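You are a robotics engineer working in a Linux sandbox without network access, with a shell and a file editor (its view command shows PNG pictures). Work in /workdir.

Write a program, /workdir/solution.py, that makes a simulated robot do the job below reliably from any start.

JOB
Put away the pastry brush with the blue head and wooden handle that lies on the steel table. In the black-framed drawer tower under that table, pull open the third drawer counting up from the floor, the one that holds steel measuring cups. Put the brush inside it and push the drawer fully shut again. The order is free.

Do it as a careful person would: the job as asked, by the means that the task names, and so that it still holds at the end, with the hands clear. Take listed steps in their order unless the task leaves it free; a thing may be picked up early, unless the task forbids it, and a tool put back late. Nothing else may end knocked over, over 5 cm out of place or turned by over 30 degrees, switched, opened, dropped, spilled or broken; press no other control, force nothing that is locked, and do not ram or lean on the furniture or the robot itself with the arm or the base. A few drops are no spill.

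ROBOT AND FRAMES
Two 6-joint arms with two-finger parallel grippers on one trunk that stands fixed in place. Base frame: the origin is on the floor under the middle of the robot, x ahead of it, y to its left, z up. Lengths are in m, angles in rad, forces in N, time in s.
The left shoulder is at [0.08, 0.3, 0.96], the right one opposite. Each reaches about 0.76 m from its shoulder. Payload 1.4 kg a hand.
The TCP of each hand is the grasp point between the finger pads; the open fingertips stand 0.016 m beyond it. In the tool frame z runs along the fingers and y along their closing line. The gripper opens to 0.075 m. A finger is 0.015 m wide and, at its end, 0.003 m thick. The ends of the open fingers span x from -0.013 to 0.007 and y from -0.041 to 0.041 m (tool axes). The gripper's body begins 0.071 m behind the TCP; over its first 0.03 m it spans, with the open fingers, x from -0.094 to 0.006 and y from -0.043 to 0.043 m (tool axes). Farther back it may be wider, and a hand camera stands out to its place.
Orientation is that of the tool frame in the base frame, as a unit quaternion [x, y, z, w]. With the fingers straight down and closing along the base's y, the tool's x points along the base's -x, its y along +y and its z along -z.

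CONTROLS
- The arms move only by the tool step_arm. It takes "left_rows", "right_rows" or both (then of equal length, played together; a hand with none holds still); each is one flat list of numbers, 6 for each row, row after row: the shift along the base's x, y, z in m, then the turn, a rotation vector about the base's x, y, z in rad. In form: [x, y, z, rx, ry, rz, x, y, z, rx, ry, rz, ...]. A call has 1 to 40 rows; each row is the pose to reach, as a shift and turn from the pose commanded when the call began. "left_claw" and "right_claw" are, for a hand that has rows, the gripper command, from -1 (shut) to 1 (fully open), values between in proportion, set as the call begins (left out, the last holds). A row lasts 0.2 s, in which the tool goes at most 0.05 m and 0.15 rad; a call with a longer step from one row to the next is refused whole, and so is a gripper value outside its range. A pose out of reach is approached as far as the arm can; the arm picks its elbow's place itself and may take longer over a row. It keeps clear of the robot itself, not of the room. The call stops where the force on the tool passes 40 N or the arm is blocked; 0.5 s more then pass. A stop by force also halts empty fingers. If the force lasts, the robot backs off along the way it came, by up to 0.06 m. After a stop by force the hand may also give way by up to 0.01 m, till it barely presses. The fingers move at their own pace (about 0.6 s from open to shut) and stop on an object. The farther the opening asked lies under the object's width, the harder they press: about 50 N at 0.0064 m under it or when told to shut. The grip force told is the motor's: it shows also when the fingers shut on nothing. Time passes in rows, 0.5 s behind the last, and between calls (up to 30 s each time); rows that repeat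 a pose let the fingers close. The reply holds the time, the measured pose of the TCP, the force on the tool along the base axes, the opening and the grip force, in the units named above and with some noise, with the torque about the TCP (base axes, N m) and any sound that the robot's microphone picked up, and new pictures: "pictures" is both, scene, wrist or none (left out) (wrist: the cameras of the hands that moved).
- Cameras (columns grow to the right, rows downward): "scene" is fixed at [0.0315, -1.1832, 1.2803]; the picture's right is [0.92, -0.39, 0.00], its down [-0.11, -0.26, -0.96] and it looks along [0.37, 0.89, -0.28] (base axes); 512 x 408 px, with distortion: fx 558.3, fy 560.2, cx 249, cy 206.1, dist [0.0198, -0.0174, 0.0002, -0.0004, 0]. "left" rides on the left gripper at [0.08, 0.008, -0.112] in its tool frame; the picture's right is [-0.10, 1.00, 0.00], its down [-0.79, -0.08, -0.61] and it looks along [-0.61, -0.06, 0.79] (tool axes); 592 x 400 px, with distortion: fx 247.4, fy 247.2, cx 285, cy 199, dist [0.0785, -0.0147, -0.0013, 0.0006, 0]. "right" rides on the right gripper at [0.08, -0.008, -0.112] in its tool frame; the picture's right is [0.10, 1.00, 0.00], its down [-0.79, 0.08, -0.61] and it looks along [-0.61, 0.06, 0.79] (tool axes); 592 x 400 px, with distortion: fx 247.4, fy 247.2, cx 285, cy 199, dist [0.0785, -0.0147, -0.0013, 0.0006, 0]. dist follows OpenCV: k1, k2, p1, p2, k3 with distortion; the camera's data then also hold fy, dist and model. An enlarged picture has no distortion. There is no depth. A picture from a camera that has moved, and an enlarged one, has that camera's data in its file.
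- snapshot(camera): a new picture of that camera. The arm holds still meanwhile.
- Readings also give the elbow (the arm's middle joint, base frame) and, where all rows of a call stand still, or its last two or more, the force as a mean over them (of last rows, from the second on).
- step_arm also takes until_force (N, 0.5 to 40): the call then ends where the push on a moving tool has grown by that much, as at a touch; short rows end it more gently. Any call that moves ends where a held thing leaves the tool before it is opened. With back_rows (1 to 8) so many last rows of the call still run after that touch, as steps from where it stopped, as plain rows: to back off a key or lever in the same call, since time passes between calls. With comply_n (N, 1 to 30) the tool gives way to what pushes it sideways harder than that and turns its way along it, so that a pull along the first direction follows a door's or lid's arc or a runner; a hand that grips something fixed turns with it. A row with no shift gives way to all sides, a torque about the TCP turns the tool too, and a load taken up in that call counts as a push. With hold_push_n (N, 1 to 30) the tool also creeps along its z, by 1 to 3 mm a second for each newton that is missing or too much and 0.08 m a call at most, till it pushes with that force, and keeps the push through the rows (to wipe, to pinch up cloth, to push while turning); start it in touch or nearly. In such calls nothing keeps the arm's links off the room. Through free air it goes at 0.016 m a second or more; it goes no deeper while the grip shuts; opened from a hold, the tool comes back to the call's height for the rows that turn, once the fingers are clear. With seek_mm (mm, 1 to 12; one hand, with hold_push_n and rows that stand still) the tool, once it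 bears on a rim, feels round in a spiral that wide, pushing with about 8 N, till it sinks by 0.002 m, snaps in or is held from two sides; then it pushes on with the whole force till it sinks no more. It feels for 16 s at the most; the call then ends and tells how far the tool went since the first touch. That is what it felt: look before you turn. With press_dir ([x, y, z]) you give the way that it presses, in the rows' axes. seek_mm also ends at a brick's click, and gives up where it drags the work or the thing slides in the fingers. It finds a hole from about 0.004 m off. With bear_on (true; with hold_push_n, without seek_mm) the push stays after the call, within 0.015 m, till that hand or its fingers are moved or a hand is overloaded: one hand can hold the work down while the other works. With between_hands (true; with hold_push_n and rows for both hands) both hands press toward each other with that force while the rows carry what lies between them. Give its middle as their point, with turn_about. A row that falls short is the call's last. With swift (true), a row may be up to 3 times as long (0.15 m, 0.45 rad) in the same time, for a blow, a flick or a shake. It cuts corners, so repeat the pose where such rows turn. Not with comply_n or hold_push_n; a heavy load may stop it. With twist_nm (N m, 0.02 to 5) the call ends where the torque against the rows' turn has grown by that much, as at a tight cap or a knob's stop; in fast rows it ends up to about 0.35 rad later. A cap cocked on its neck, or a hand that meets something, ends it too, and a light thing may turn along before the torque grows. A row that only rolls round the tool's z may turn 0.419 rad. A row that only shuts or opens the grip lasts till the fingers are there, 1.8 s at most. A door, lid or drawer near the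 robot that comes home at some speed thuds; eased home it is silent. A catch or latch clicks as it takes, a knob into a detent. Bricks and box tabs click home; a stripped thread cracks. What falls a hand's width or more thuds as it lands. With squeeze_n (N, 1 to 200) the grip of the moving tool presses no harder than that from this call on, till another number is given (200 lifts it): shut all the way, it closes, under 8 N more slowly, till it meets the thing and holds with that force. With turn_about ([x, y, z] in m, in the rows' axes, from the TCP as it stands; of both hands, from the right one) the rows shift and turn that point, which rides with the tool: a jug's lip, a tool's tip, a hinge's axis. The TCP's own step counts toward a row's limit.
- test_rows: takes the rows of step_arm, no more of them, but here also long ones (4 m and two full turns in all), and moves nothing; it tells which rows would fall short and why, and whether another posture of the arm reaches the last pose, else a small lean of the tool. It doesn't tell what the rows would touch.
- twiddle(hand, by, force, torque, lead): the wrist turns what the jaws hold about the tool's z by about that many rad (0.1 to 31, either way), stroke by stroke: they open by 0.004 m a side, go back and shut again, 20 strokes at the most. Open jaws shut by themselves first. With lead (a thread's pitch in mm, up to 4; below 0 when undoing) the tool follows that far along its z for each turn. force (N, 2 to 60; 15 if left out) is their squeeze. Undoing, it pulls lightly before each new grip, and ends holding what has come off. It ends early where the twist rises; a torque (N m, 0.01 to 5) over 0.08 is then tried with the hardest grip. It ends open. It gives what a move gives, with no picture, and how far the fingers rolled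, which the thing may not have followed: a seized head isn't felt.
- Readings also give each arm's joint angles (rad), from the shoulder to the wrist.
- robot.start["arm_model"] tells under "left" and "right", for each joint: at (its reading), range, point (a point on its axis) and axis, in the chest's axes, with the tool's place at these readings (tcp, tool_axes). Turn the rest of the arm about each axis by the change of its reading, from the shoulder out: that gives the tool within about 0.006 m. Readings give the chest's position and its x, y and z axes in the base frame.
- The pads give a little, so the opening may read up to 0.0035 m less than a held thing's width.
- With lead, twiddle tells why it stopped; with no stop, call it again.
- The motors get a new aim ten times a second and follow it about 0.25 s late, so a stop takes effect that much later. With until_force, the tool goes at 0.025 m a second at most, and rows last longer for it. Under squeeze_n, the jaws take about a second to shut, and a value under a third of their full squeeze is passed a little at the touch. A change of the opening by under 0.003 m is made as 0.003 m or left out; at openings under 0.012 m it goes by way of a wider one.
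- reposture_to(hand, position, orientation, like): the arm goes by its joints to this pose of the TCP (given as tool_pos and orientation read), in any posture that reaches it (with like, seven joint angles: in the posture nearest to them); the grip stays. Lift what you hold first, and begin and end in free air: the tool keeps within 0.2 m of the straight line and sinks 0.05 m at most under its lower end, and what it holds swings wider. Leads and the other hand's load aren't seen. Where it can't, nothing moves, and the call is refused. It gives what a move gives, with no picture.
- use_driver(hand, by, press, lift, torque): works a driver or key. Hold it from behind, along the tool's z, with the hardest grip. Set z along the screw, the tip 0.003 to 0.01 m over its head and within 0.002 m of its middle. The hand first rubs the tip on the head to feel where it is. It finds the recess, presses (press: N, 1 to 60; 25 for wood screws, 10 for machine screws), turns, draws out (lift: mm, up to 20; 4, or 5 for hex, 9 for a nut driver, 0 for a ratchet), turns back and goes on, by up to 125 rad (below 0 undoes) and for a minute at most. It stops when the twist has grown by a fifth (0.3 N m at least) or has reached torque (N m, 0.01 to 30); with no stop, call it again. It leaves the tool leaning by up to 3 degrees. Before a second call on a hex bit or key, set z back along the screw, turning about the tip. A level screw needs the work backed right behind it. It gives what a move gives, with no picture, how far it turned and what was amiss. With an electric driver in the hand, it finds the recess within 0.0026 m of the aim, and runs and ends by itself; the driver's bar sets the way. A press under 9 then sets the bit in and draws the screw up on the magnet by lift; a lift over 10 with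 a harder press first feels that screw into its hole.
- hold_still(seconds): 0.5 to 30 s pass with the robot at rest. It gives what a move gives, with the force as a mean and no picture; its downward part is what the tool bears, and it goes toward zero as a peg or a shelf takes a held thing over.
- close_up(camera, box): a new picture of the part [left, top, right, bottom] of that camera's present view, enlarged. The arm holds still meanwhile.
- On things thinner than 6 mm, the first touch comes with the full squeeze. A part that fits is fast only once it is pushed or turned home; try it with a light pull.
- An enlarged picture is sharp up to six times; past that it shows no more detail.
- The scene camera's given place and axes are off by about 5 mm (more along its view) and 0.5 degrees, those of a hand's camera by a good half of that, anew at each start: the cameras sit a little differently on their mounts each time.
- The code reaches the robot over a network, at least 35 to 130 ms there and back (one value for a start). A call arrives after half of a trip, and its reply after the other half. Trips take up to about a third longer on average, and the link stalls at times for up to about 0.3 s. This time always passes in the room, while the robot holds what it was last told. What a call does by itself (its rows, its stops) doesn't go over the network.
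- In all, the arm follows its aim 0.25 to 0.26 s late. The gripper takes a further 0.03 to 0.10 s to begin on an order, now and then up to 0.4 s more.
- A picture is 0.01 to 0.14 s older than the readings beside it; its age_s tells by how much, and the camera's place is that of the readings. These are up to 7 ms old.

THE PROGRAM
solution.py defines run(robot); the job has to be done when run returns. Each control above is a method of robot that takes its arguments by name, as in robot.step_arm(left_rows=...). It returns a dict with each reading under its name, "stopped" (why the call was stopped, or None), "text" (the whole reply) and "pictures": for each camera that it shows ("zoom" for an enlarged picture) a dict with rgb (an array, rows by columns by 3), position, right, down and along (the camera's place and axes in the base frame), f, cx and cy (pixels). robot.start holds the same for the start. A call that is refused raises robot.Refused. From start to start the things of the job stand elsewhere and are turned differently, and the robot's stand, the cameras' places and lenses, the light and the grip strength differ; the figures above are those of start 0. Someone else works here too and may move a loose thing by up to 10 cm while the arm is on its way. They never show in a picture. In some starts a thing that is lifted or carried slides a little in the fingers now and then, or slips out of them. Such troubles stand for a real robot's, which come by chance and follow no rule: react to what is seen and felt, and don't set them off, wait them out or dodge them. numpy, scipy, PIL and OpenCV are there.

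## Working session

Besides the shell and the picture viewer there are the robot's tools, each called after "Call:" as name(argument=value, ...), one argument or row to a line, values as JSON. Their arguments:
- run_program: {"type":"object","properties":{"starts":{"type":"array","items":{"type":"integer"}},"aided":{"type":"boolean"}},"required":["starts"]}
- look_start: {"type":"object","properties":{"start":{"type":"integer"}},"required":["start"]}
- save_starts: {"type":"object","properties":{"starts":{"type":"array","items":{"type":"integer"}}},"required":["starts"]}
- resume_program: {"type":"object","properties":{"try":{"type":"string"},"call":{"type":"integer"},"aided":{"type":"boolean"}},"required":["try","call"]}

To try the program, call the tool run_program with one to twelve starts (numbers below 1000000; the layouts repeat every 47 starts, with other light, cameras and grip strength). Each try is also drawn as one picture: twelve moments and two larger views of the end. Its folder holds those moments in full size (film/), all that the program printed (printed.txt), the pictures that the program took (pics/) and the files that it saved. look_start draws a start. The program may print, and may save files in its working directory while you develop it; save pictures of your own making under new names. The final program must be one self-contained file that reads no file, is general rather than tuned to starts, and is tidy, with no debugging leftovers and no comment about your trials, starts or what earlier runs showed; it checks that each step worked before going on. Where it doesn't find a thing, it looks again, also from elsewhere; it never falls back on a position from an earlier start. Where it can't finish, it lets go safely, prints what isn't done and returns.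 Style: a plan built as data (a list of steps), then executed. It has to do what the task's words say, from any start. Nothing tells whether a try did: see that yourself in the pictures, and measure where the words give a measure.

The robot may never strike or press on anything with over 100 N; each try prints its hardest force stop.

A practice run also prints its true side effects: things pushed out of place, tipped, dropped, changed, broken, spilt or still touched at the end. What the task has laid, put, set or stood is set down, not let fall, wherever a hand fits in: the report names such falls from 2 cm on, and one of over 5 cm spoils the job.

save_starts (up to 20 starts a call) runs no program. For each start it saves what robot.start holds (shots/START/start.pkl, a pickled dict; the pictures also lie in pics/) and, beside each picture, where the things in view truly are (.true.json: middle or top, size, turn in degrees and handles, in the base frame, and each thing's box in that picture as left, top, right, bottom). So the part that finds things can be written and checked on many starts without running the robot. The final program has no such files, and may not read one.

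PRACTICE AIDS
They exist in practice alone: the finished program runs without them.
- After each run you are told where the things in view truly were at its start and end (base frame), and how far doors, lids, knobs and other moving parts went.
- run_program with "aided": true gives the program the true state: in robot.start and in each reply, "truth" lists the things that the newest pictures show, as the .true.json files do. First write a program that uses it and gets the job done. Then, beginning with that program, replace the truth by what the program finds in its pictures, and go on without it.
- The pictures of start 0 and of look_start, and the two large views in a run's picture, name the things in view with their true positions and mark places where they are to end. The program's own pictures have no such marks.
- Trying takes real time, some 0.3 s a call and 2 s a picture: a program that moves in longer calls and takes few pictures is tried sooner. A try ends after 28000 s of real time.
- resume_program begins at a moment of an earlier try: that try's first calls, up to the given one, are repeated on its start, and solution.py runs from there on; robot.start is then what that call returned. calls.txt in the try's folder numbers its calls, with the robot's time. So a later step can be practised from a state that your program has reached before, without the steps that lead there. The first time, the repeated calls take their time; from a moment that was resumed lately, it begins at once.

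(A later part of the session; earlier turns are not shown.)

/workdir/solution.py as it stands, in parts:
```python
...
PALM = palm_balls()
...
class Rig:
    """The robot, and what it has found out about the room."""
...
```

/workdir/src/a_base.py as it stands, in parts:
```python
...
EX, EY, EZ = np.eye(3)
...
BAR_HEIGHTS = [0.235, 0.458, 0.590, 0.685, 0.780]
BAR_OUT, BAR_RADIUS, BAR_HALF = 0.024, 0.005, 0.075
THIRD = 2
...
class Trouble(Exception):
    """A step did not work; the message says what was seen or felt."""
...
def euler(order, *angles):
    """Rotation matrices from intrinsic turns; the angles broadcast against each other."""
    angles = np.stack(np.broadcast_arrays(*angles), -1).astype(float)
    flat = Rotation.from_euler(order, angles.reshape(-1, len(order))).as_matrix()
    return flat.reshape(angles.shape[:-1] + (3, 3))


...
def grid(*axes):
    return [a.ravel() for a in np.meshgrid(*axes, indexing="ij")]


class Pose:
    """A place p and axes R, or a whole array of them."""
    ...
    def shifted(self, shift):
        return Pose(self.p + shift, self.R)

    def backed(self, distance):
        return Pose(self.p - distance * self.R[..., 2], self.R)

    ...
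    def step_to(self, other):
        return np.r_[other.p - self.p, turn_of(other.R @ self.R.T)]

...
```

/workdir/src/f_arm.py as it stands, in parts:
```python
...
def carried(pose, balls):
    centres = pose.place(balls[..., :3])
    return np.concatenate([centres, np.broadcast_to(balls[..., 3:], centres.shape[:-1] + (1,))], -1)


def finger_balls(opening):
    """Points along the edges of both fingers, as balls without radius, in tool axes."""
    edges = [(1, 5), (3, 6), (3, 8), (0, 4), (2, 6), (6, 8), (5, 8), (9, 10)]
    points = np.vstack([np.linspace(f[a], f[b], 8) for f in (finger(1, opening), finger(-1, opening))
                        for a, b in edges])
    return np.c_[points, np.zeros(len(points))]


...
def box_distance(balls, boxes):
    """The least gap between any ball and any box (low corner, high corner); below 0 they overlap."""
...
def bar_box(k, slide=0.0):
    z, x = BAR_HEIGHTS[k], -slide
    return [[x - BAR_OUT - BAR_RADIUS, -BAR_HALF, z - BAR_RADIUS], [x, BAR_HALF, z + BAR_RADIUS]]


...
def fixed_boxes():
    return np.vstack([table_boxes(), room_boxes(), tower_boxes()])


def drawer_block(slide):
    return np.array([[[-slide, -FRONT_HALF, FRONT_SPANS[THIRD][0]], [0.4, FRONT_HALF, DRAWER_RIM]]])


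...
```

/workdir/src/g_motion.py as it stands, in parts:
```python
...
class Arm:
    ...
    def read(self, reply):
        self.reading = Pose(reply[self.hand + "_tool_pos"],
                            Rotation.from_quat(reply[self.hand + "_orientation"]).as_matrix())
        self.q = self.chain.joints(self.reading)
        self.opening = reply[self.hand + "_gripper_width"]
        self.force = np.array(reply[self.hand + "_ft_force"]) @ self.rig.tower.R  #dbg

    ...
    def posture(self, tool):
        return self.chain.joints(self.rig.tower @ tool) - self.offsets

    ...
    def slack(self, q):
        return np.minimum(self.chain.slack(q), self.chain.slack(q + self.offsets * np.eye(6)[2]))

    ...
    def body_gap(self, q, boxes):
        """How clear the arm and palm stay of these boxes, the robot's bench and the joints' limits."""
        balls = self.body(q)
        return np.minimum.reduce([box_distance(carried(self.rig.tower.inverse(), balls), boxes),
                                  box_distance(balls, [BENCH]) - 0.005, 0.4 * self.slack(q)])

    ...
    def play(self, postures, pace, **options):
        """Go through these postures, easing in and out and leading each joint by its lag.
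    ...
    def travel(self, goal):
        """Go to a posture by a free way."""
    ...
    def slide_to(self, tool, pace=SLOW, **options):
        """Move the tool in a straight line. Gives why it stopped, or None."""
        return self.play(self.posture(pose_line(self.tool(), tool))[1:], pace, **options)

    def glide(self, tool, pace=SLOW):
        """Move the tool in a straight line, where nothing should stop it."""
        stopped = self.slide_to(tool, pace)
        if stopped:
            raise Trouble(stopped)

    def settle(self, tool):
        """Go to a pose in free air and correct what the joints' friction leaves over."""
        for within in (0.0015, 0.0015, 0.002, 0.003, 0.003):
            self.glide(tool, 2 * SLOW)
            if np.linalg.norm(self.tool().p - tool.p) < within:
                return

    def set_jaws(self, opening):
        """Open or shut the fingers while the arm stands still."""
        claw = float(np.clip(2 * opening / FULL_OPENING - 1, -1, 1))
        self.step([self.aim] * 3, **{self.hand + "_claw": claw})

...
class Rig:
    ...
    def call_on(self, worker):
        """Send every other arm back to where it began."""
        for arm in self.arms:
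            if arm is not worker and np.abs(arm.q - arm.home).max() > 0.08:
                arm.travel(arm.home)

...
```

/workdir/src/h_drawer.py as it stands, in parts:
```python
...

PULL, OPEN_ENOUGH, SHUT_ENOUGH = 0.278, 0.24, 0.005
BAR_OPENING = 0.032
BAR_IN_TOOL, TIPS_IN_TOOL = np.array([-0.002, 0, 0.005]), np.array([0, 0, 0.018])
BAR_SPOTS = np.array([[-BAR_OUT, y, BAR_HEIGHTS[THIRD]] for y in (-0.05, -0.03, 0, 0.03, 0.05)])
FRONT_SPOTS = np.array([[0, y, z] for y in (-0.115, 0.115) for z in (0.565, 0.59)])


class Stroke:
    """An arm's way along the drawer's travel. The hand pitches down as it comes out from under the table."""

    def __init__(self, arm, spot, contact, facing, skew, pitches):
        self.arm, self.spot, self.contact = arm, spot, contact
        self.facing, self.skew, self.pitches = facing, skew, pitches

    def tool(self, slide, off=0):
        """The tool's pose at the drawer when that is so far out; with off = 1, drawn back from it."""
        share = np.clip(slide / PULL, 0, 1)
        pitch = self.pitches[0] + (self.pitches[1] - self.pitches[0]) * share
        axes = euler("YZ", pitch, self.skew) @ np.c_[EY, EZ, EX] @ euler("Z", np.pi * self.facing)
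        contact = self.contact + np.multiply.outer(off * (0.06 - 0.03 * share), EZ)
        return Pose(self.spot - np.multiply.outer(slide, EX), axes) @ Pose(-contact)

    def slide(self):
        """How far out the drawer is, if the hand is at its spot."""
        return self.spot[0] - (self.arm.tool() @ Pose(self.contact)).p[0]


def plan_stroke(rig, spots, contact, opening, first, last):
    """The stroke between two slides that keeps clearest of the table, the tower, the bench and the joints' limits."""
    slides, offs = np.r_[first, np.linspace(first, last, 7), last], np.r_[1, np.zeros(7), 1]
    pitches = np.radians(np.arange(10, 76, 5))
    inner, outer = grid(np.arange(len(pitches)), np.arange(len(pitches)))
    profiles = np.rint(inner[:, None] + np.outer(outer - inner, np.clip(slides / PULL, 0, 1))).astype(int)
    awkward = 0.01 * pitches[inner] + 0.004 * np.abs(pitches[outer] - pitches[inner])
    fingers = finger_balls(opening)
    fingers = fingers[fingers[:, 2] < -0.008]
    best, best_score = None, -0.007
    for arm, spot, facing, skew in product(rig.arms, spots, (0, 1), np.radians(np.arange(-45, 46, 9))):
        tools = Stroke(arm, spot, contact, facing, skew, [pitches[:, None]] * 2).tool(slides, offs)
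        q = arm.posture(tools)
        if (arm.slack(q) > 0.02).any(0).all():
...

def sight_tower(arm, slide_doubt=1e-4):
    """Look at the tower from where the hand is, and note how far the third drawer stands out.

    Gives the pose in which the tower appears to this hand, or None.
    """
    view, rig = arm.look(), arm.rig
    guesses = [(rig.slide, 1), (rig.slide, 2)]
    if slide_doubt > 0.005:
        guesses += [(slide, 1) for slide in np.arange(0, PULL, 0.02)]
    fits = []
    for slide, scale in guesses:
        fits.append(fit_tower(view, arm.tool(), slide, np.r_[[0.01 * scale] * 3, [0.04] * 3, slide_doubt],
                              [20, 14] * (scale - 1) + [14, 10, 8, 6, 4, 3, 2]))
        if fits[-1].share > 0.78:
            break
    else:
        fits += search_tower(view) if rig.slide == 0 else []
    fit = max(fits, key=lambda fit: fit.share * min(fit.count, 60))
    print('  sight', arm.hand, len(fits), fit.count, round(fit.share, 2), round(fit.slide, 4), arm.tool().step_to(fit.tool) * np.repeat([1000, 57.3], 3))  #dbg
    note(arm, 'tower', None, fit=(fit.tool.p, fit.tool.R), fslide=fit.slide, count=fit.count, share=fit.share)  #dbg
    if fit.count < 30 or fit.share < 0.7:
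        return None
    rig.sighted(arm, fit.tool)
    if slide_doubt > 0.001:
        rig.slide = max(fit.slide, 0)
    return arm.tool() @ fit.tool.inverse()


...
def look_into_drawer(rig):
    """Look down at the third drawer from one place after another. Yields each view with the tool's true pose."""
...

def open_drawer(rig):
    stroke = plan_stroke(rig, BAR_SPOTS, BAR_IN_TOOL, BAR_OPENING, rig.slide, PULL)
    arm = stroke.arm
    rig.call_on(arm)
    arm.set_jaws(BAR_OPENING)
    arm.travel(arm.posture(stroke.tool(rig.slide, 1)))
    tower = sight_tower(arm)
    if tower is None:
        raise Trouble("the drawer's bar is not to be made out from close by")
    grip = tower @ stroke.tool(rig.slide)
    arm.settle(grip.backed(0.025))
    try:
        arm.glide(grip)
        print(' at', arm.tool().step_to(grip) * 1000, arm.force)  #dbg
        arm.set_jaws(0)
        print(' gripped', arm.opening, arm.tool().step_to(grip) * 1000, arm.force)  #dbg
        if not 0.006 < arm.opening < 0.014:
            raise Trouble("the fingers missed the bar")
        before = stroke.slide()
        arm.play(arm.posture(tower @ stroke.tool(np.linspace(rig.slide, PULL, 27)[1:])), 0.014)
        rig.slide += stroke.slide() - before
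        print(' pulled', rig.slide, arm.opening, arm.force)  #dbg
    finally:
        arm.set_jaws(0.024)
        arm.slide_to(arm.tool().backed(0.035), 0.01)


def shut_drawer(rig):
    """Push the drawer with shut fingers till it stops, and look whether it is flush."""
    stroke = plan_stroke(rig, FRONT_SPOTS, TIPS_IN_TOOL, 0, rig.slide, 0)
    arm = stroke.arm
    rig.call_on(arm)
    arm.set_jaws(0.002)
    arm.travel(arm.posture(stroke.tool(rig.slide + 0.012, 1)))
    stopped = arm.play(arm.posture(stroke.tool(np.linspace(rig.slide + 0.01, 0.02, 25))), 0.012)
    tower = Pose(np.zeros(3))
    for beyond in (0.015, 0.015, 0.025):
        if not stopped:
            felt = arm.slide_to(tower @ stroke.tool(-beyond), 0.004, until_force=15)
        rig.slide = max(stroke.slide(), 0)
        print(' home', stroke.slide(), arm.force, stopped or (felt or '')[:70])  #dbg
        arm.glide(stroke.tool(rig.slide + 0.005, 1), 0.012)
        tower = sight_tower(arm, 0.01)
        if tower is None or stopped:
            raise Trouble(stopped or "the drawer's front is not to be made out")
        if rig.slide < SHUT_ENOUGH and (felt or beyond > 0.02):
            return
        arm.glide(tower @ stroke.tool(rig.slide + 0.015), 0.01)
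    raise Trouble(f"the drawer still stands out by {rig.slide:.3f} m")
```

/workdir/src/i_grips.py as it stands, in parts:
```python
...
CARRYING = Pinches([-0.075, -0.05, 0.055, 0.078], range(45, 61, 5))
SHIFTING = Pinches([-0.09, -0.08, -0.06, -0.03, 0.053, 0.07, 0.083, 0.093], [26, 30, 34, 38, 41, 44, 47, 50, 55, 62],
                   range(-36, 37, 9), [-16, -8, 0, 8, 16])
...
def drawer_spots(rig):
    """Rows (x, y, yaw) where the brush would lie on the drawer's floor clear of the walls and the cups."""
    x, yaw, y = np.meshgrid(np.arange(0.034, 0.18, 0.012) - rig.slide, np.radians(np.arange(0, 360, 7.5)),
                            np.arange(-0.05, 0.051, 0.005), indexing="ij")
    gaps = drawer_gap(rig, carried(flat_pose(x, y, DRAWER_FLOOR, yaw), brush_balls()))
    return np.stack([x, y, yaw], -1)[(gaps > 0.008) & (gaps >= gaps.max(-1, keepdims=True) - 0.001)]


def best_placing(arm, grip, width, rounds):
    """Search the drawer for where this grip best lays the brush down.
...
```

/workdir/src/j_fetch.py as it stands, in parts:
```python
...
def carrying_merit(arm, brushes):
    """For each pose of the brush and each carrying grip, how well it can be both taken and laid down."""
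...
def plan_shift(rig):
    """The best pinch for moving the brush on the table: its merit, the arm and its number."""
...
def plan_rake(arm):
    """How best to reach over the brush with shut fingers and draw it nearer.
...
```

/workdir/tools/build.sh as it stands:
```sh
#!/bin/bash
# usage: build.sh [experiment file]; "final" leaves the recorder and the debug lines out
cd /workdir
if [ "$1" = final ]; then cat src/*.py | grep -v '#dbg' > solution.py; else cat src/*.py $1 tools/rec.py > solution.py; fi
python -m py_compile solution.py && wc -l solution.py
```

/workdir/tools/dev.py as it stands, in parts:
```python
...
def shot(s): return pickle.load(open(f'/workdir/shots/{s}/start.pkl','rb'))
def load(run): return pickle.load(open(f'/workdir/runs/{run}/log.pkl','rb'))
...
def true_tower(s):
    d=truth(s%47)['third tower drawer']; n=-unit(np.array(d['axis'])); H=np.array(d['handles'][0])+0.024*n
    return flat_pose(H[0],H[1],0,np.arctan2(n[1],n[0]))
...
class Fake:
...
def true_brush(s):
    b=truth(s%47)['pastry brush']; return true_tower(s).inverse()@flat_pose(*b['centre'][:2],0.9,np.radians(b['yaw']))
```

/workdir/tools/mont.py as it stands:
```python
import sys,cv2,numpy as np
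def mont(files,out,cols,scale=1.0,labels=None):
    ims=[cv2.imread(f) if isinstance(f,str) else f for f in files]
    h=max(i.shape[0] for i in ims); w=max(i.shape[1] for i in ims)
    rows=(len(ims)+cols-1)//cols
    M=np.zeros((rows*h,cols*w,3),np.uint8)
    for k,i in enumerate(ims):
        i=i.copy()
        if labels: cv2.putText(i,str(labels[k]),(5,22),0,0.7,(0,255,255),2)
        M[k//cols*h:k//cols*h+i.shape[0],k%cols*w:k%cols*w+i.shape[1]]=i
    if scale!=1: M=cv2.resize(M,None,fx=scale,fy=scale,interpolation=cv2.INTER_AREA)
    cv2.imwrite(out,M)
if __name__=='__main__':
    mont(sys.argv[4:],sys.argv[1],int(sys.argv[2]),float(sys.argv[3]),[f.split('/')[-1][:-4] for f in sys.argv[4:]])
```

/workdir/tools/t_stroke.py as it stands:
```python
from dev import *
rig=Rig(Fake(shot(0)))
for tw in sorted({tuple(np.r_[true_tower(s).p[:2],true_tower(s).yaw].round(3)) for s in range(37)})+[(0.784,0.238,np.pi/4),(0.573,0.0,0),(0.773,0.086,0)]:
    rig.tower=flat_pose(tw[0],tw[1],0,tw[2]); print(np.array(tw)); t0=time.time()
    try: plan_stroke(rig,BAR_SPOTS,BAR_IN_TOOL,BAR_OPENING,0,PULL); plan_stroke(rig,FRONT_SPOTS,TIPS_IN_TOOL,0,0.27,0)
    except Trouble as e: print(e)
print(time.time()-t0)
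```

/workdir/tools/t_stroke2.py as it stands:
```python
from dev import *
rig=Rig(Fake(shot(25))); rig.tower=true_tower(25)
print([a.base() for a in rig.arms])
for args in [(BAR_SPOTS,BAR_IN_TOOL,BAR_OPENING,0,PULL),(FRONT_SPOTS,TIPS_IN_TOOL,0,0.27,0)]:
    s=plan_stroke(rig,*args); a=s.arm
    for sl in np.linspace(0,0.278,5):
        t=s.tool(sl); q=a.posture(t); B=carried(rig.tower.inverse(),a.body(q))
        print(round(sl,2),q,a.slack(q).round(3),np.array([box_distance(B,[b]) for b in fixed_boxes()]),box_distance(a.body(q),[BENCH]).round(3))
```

View /workdir/view/a.png

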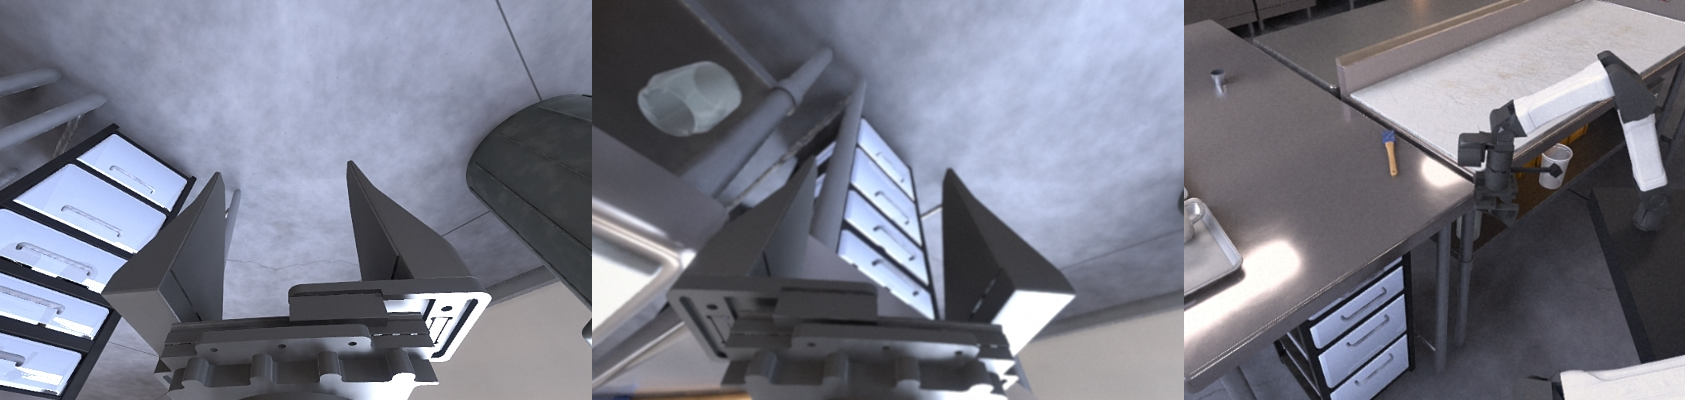

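```bash
cd /workdir; sed -i 's/for y in (-0.115, 0.115) for z in (0.565, 0.59)\])/for y in (-0.13, -0.105, 0.105, 0.13) for z in (0.57, 0.597)])/; s/TIPS_IN_TOOL, 0, rig.slide, 0)/TIPS_IN_TOOL, 0, rig.slide, -0.005)/' src/h_drawer.py; cd tools; sed -i 's/0.27,0)/0.27,-0.005)/' t_stroke.py t_stroke2.py; python t_stroke2.py | tail -6; python t_stroke.py | grep -B2 '0.597\|0.57 ' | grep -v 0.024; cat > t_dec.py <<'E'
from dev import *
rig=Rig(Fake(shot(0))); rig.slide=0.262
rig.cups=np.array([[0.106,0.055,0.039],[0.16,0.061,0.008],[0.19,0.064,0.008],[0.127,-0.076,0.039],[0.181,-0.066,0.008],[0.21,-0.059,0.008]])-[rig.slide,0,0]
rig.spots=drawer_spots(rig)
import os,io,contextlib
cache=pickle.load(open('pl.pkl','rb')) if os.path.exists('pl.pkl') else {}
def setup(s):
    rig.tower=true_tower(s); rig.brush=true_brush(s); key=tuple(rig.tower.p.round(2))
    if key not in cache: cache[key]={a.hand: np.array([best_placing(a, CARRYING.tools[k], w,6)[0] for k, w in enumerate(CARRYING.width)]) for a in rig.arms}; pickle.dump(cache,open('pl.pkl','wb'))
    rig.room=cache[key]
def decide():
    merits = np.array([carrying_merit(arm, rig.brush[None])[0] for arm in rig.arms]); i,k=np.unravel_index(np.argmax(merits), merits.shape)
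    if merits.max()>0: return 'D',f'{rig.arms[i].hand} {CARRYING.station[k]} {np.degrees(CARRYING.pitch[k]).round()} {merits.max():.3f}'
    m,a,k=plan_shift(rig)
    f=io.StringIO()
    with contextlib.redirect_stdout(f): r=[plan_rake(x)[0] for x in rig.arms]
    if max(m,*r)==-np.inf: return 'X',''
    if m>=max(r): return 'S',f'{m:.2f} {a.hand} {SHIFTING.station[k]} {np.degrees([SHIFTING.pitch[k],SHIFTING.skew[k],SHIFTING.tilt[k]])} (rake {max(r):.2f})'
    return 'R',f.getvalue().split('\n')[np.argmax(r)]+f' (shift {m:.2f})'
if __name__=='__main__':
  for s in map(int,sys.argv[1:]):
    setup(s); print(s,*decide())
E
rm -f pl.pkl; python t_dec.py $(seq 0 36)
```

```text
stroke right [-0.024 -0.05   0.59 ] 0 27.0 [25. 10.] 0.006
0.0 [ 0.094  1.974  0.635 -0.627  0.339  1.923] 0.024 [0.065 0.107 0.041 0.387 0.266 0.314 0.03  0.048 0.106 0.08  0.34  0.135 0.03  0.217] 0.02
0.07 [ 0.216  1.853  1.026 -0.938  0.472  1.921] 0.122 [0.099 0.147 0.083 0.4   0.294 0.36  0.103 0.113 0.166 0.138 0.352 0.17  0.103 0.271] 0.032
0.14 [ 0.358  1.829  1.212 -1.134  0.626  1.915] 0.144 [0.146 0.193 0.112 0.424 0.335 0.398 0.175 0.178 0.22  0.202 0.376 0.218 0.175 0.318] 0.031
0.21 [ 0.521  1.842  1.3   -1.263  0.799  1.906] 0.154 [0.2   0.243 0.161 0.458 0.368 0.444 0.248 0.244 0.277 0.268 0.41  0.274 0.248 0.371] 0.023
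0.28 [ 0.697  1.873  1.313 -1.331  0.986  1.89 ] 0.17 [0.254 0.296 0.223 0.5   0.41  0.497 0.32  0.311 0.339 0.335 0.451 0.334 0.32  0.43 ] 0.011
[ 0.623 -0.114  0.   ]
stroke right [ 0.    -0.105  0.57 ] 1 0.0 [20. 65.] 0.03
[ 0.623 -0.014  0.   ]
stroke right [ 0.    -0.105  0.597] 1 0.0 [20. 65.] 0.029
--
[0.623 0.136 0.   ]
stroke left [0.    0.105 0.57 ] 0 0.0 [20. 65.] 0.03
[ 0.673 -0.064  0.   ]
stroke right [ 0.    -0.105  0.597] 0 0.0 [15. 55.] 0.032
[0.673 0.036 0.   ]
stroke left [0.    0.13  0.597] 1 0.0 [15. 55.] 0.031
[0.673 0.086 0.   ]
stroke left [0.    0.105 0.57 ] 0 0.0 [30. 55.] 0.035
[0.723 0.086 0.   ]
stroke left [0.    0.13  0.597] 1 0.0 [20. 45.] 0.029
--
[0.784 0.238 0.785]
stroke left [0.    0.105 0.57 ] 0 -36.0 [30. 30.] 0.029
[0.573 0.    0.   ]
stroke left [0.    0.105 0.597] 0 0.0 [20. 75.] 0.029
0 D right -0.075 60.0 0.042
1 D right -0.075 60.0 0.042
2 D right -0.075 50.0 0.042
3 R  rake? right merit 0.82 station 0.078 pull 0.090 gap 0.011 across 0.98 swerve/pitch/roll [ 30.  46. -90.] (shift 0.60)
4 S 0.92 right -0.08 [41. 18.  0.] (rake 0.89)
5 D right 0.078 55.0 0.039
6 D right 0.078 55.0 0.036
7 R  rake? left merit 0.72 station 0.078 pull 0.090 gap 0.014 across 0.99 swerve/pitch/roll [ 30.  40. -90.] (shift 0.14)
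8 D right 0.078 60.0 0.040
9 D right 0.078 50.0 0.038
10 D right -0.075 60.0 0.042
11 D left 0.078 55.0 0.040
12 D left 0.078 60.0 0.039
13 D right -0.075 50.0 0.041
14 D right -0.075 60.0 0.042
15 D right -0.075 50.0 0.035
16 D right 0.078 55.0 0.039
17 D right -0.075 60.0 0.042
18 D right 0.078 60.0 0.040
19 D left 0.078 50.0 0.037
20 S 1.20 right -0.08 [26.  0.  0.] (rake 0.69)
21 S 1.16 left 0.083 [44.  0.  0.] (rake 0.83)
22 S 1.20 left -0.08 [26.  0.  0.] (rake 0.89)
23 D right -0.075 60.0 0.042
24 D right -0.075 55.0 0.042
25 R  rake? right merit 0.74 station -0.078 pull 0.090 gap 0.019 across 0.73 swerve/pitch/roll [-20.  46.  75.] (shift 0.43)
26 S 1.09 left -0.08 [34.  0.  0.] (rake 0.91)
27 R  rake? right merit 0.89 station 0.078 pull 0.090 gap 0.021 across 1.00 swerve/pitch/roll [  0.  46. -75.] (shift 0.69)
28 D left -0.075 50.0 0.041
29 D right 0.078 50.0 0.037
30 R  rake? left merit 0.87 station -0.078 pull 0.070 gap 0.031 across 1.00 swerve/pitch/roll [ 30.  43. -45.] (shift 0.64)
31 S 1.06 right -0.08 [50. -9.  0.] (rake 0.91)
32 D left 0.078 50.0 0.037
33 R  rake? right merit 0.86 station -0.078 pull 0.090 gap 0.018 across 1.00 swerve/pitch/roll [ 0. 46. 90.] (shift -inf)
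34 R  rake? right merit 0.87 station 0.078 pull 0.090 gap 0.023 across 1.00 swerve/pitch/roll [ 20.  46. -90.] (shift 0.28)
35 R  rake? right merit 0.44 station 0.078 pull 0.043 gap 0.010 across 0.94 swerve/pitch/roll [-30.  31.  75.] (shift -inf)
36 D right -0.075 50.0 0.042Traceback (most recent call last):
  File "/workdir/tools/t_stroke2.py", line 5, in <module>
    s=plan_stroke(rig,*args); a=s.arm
  File "/workdir/src/h_drawer.py", line 58, in plan_stroke
    raise Trouble("neither arm can follow the drawer's travel")
dev.Trouble: neither arm can follow the drawer's travel
```

```bash
cd /workdir && python - <<'E'
s=open('src/h_drawer.py').read()
a=s.index("PULL, OPEN_ENOUGH"); b=s.index("def sight_tower")
s=s[:a]+'''PULL, OPEN_ENOUGH, SHUT_ENOUGH = 0.278, 0.24, 0.005

# Where the hand may meet the shut drawer, with which point (tool axes), and how far the fingers are open.
Hold = namedtuple("Hold", "spots contact opening")
BY_BAR = Hold([np.array([-BAR_OUT, y, BAR_HEIGHTS[THIRD]]) for y in (-0.05, -0.03, 0, 0.03, 0.05)],
              np.array([-0.002, 0, 0.005]), 0.032)
BY_FRONT = Hold([np.array([0, y, z]) for y in (-0.115, 0.115) for z in (0.565, 0.59)], np.array([0, 0, 0.018]), 0.002)


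class Stroke:
    """An arm's way along the drawer's travel. The hand pitches down as it comes out from under the table."""

    def __init__(self, arm, hold, spot, facing, skew, pitches):
        self.arm, self.hold, self.spot = arm, hold, spot
        self.facing, self.skew, self.pitches = facing, skew, pitches

    def tool(self, slide, off=0):
        """The tool's pose at the drawer when that is so far out; with off = 1, drawn back from it."""
        share = np.clip(slide / PULL, 0, 1)
        pitch = self.pitches[0] + (self.pitches[1] - self.pitches[0]) * share
        axes = euler("YZ", pitch, self.skew) @ np.c_[EY, EZ, EX] @ euler("Z", np.pi * self.facing)
        contact = self.hold.contact + np.multiply.outer(off * (0.06 - 0.025 * share), EZ)
        return Pose(self.spot - np.multiply.outer(slide, EX), axes) @ Pose(-contact)

    def slide(self):
        """How far out the drawer is, if the hand is at its spot."""
        return self.spot[0] - (self.arm.tool() @ Pose(self.hold.contact)).p[0]


def plan_stroke(rig, hold, first, last, least_gap):
    """The stroke between two slides that keeps clearest of the furniture and the joints' limits, or None."""
    slides, offs = np.r_[first, np.linspace(first, last, 7), last], np.r_[1, np.zeros(7), 1]
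    pitches = np.radians(np.arange(10, 76, 5))
    inner, outer = grid(np.arange(len(pitches)), np.arange(len(pitches)))
    profiles = np.rint(inner[:, None] + np.outer(outer - inner, np.clip(slides / PULL, 0, 1))).astype(int)
    awkward = 0.01 * pitches[inner] + 0.004 * np.abs(pitches[outer] - pitches[inner])
    fingers = finger_balls(hold.opening)
    fingers = fingers[fingers[:, 2] < -0.008]
    best, best_score = None, -1
    for arm, spot, facing, skew in product(rig.arms, hold.spots, (0, 1), np.radians(np.arange(-45, 46, 4.5))):
        tools = Stroke(arm, hold, spot, facing, skew, [pitches[:, None]] * 2).tool(slides, offs)
        q = arm.posture(tools)
        if (arm.slack(q) > 0).any(0).all():
            with_drawer = tools.shifted(np.outer(slides, EX))
            gaps = np.minimum.reduce([
                arm.body_gap(q, fixed_boxes()), box_distance(carried(tools, fingers), fixed_boxes()) + 0.012,
                box_distance(carried(with_drawer, PALM), [bar_box(THIRD), *drawer_block(0)]) + 0.012,
                box_distance(carried(with_drawer, fingers), drawer_block(0)) + 0.028])
            gaps = np.minimum(gaps[profiles, np.arange(len(slides))].min(1), 0.04)
            scores = np.where(gaps > least_gap, gaps - awkward - 0.01 * abs(skew) - 0.02 * abs(spot[1]), -1)
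            k = np.argmax(scores)
            if scores[k] > best_score:
                best, best_score = Stroke(arm, hold, spot, facing, skew, pitches[[inner[k], outer[k]]]), scores[k]
                rig.dbg = gaps[k]  #dbg
    if best: print('stroke', best.arm.hand, best.spot, best.facing, np.degrees(best.skew), np.degrees(best.pitches), round(rig.dbg, 3))  #dbg
    return best


'''+s[b:]
a=s.index("def open_drawer")
s=s[:a]+'''def approach(stroke):
    """Bring the hand before its spot on the drawer."""
    if stroke is None:
        raise Trouble("neither arm can follow the drawer's travel")
    arm, rig = stroke.arm, stroke.arm.rig
    rig.call_on(arm)
    arm.set_jaws(stroke.hold.opening)
    arm.travel(arm.posture(stroke.tool(rig.slide + 0.012 * (stroke.hold is BY_FRONT), 1)))
    return arm


def let_go(stroke):
    """Open the fingers if they are on the bar, and draw the hand back from the drawer."""
    arm = stroke.arm
    arm.set_jaws(stroke.hold.opening)
    arm.slide_to(arm.tool().backed(0.035), 0.01)


def take_bar(stroke):
    """Grip the bar from just before it. Gives the pose in which the tower appears to the hand."""
    arm, rig = stroke.arm, stroke.arm.rig
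    tower = sight_tower(arm, 0.01 if rig.slide else 0.0001)
    if tower is None and rig.slide < 0.05:
        raise Trouble("the drawer's bar is not to be made out from close by")
    tower = tower or Pose(np.zeros(3))
    grip = tower @ stroke.tool(rig.slide)
    arm.settle(grip.backed(0.025))
    stopped = arm.slide_to(grip)
    print(' at', arm.tool().step_to(grip) * 1000, arm.force)  #dbg
    if not stopped:
        arm.set_jaws(0)
    print(' gripped', arm.opening, arm.tool().step_to(grip) * 1000, arm.force)  #dbg
    if not 0.006 < arm.opening < 0.014:
        let_go(stroke)
        raise Trouble("the fingers missed the bar")
    return tower


def open_drawer(rig):
    stroke = plan_stroke(rig, BY_BAR, rig.slide, PULL, 0)
    arm = approach(stroke)
    tower = take_bar(stroke)
    before = stroke.slide()
    arm.play(arm.posture(tower @ stroke.tool(np.linspace(rig.slide, PULL, 27)[1:])), 0.014)
    rig.slide += stroke.slide() - before
    print(' pulled', rig.slide, arm.opening, arm.force)  #dbg
    let_go(stroke)


def shut_drawer(rig):
    """Push the drawer till it stops, by its front or else by its bar, and look whether it is flush."""
    stroke = plan_stroke(rig, BY_FRONT, rig.slide, 0, 0.018) or plan_stroke(rig, BY_BAR, rig.slide, 0, 0)
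    arm = approach(stroke)
    tower = take_bar(stroke) if stroke.hold is BY_BAR else Pose(np.zeros(3))
    way = np.linspace(rig.slide + 0.01 * (stroke.hold is BY_FRONT), 0.018, 25)
    stopped = arm.play(arm.posture(tower @ stroke.tool(way)), 0.012)
    if not stopped:
        felt = arm.slide_to(tower @ stroke.tool(-0.018), 0.004, until_force=15 + 4 * rig.pushes)
        print(' home', stroke.slide(), arm.force, (felt or '')[:70])  #dbg
    rig.slide, rig.pushes = max(stroke.slide(), 0), rig.pushes + 1
    let_go(stroke)
    arm.glide(stroke.tool(rig.slide + 0.005, 1), 0.012)
    if sight_tower(arm, 0.01) is None and next(look_into_drawer(rig), None) is None:
        raise Trouble("the drawer's front is not to be made out")
    if rig.slide > SHUT_ENOUGH:
        raise Trouble(f"the drawer still stands out by {rig.slide:.3f} m")
'''
s=s.replace("until_force=15 + 4 * rig.pushes","until_force=18").replace("    rig.slide, rig.pushes = max(stroke.slide(), 0), rig.pushes + 1\n","    rig.slide = max(stroke.slide(), 0)\n")
open('src/h_drawer.py','w').write(s)
E
cd tools; sed -i 's/BAR_SPOTS,BAR_IN_TOOL,BAR_OPENING,0,PULL/BY_BAR,0,PULL,0/; s/FRONT_SPOTS,TIPS_IN_TOOL,0,0.27,-0.005/BY_FRONT,0.27,0,0.018/' t_stroke.py t_stroke2.py; python t_stroke.py | tail -14; cd ..; tools/build.sh
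```

```text
stroke left [0.    0.115 0.59 ] 1 0.0 [20. 60.] 0.035
[0.723 0.086 0.   ]
stroke left [-0.024  0.05   0.59 ] 1 0.0 [30. 50.] 0.035
stroke left [0.    0.115 0.59 ] 1 0.0 [25. 45.] 0.032
[ 0.784 -0.238 -0.785]
stroke right [-0.024 -0.05   0.59 ] 0 31.5 [30. 15.] 0.014
[0.784 0.238 0.785]
stroke left [-0.024  0.05   0.59 ] 1 -31.5 [30. 15.] 0.014
stroke left [0.    0.115 0.59 ] 0 -22.5 [25. 25.] 0.028
[0.573 0.    0.   ]
stroke right [-0.024 -0.05   0.59 ] 1 -18.0 [35. 75.] 0.021
stroke right [ 0.    -0.115  0.59 ] 1 0.0 [20. 75.] 0.035
[0.773 0.086 0.   ]
0.3122680187225342
1564 solution.py
```

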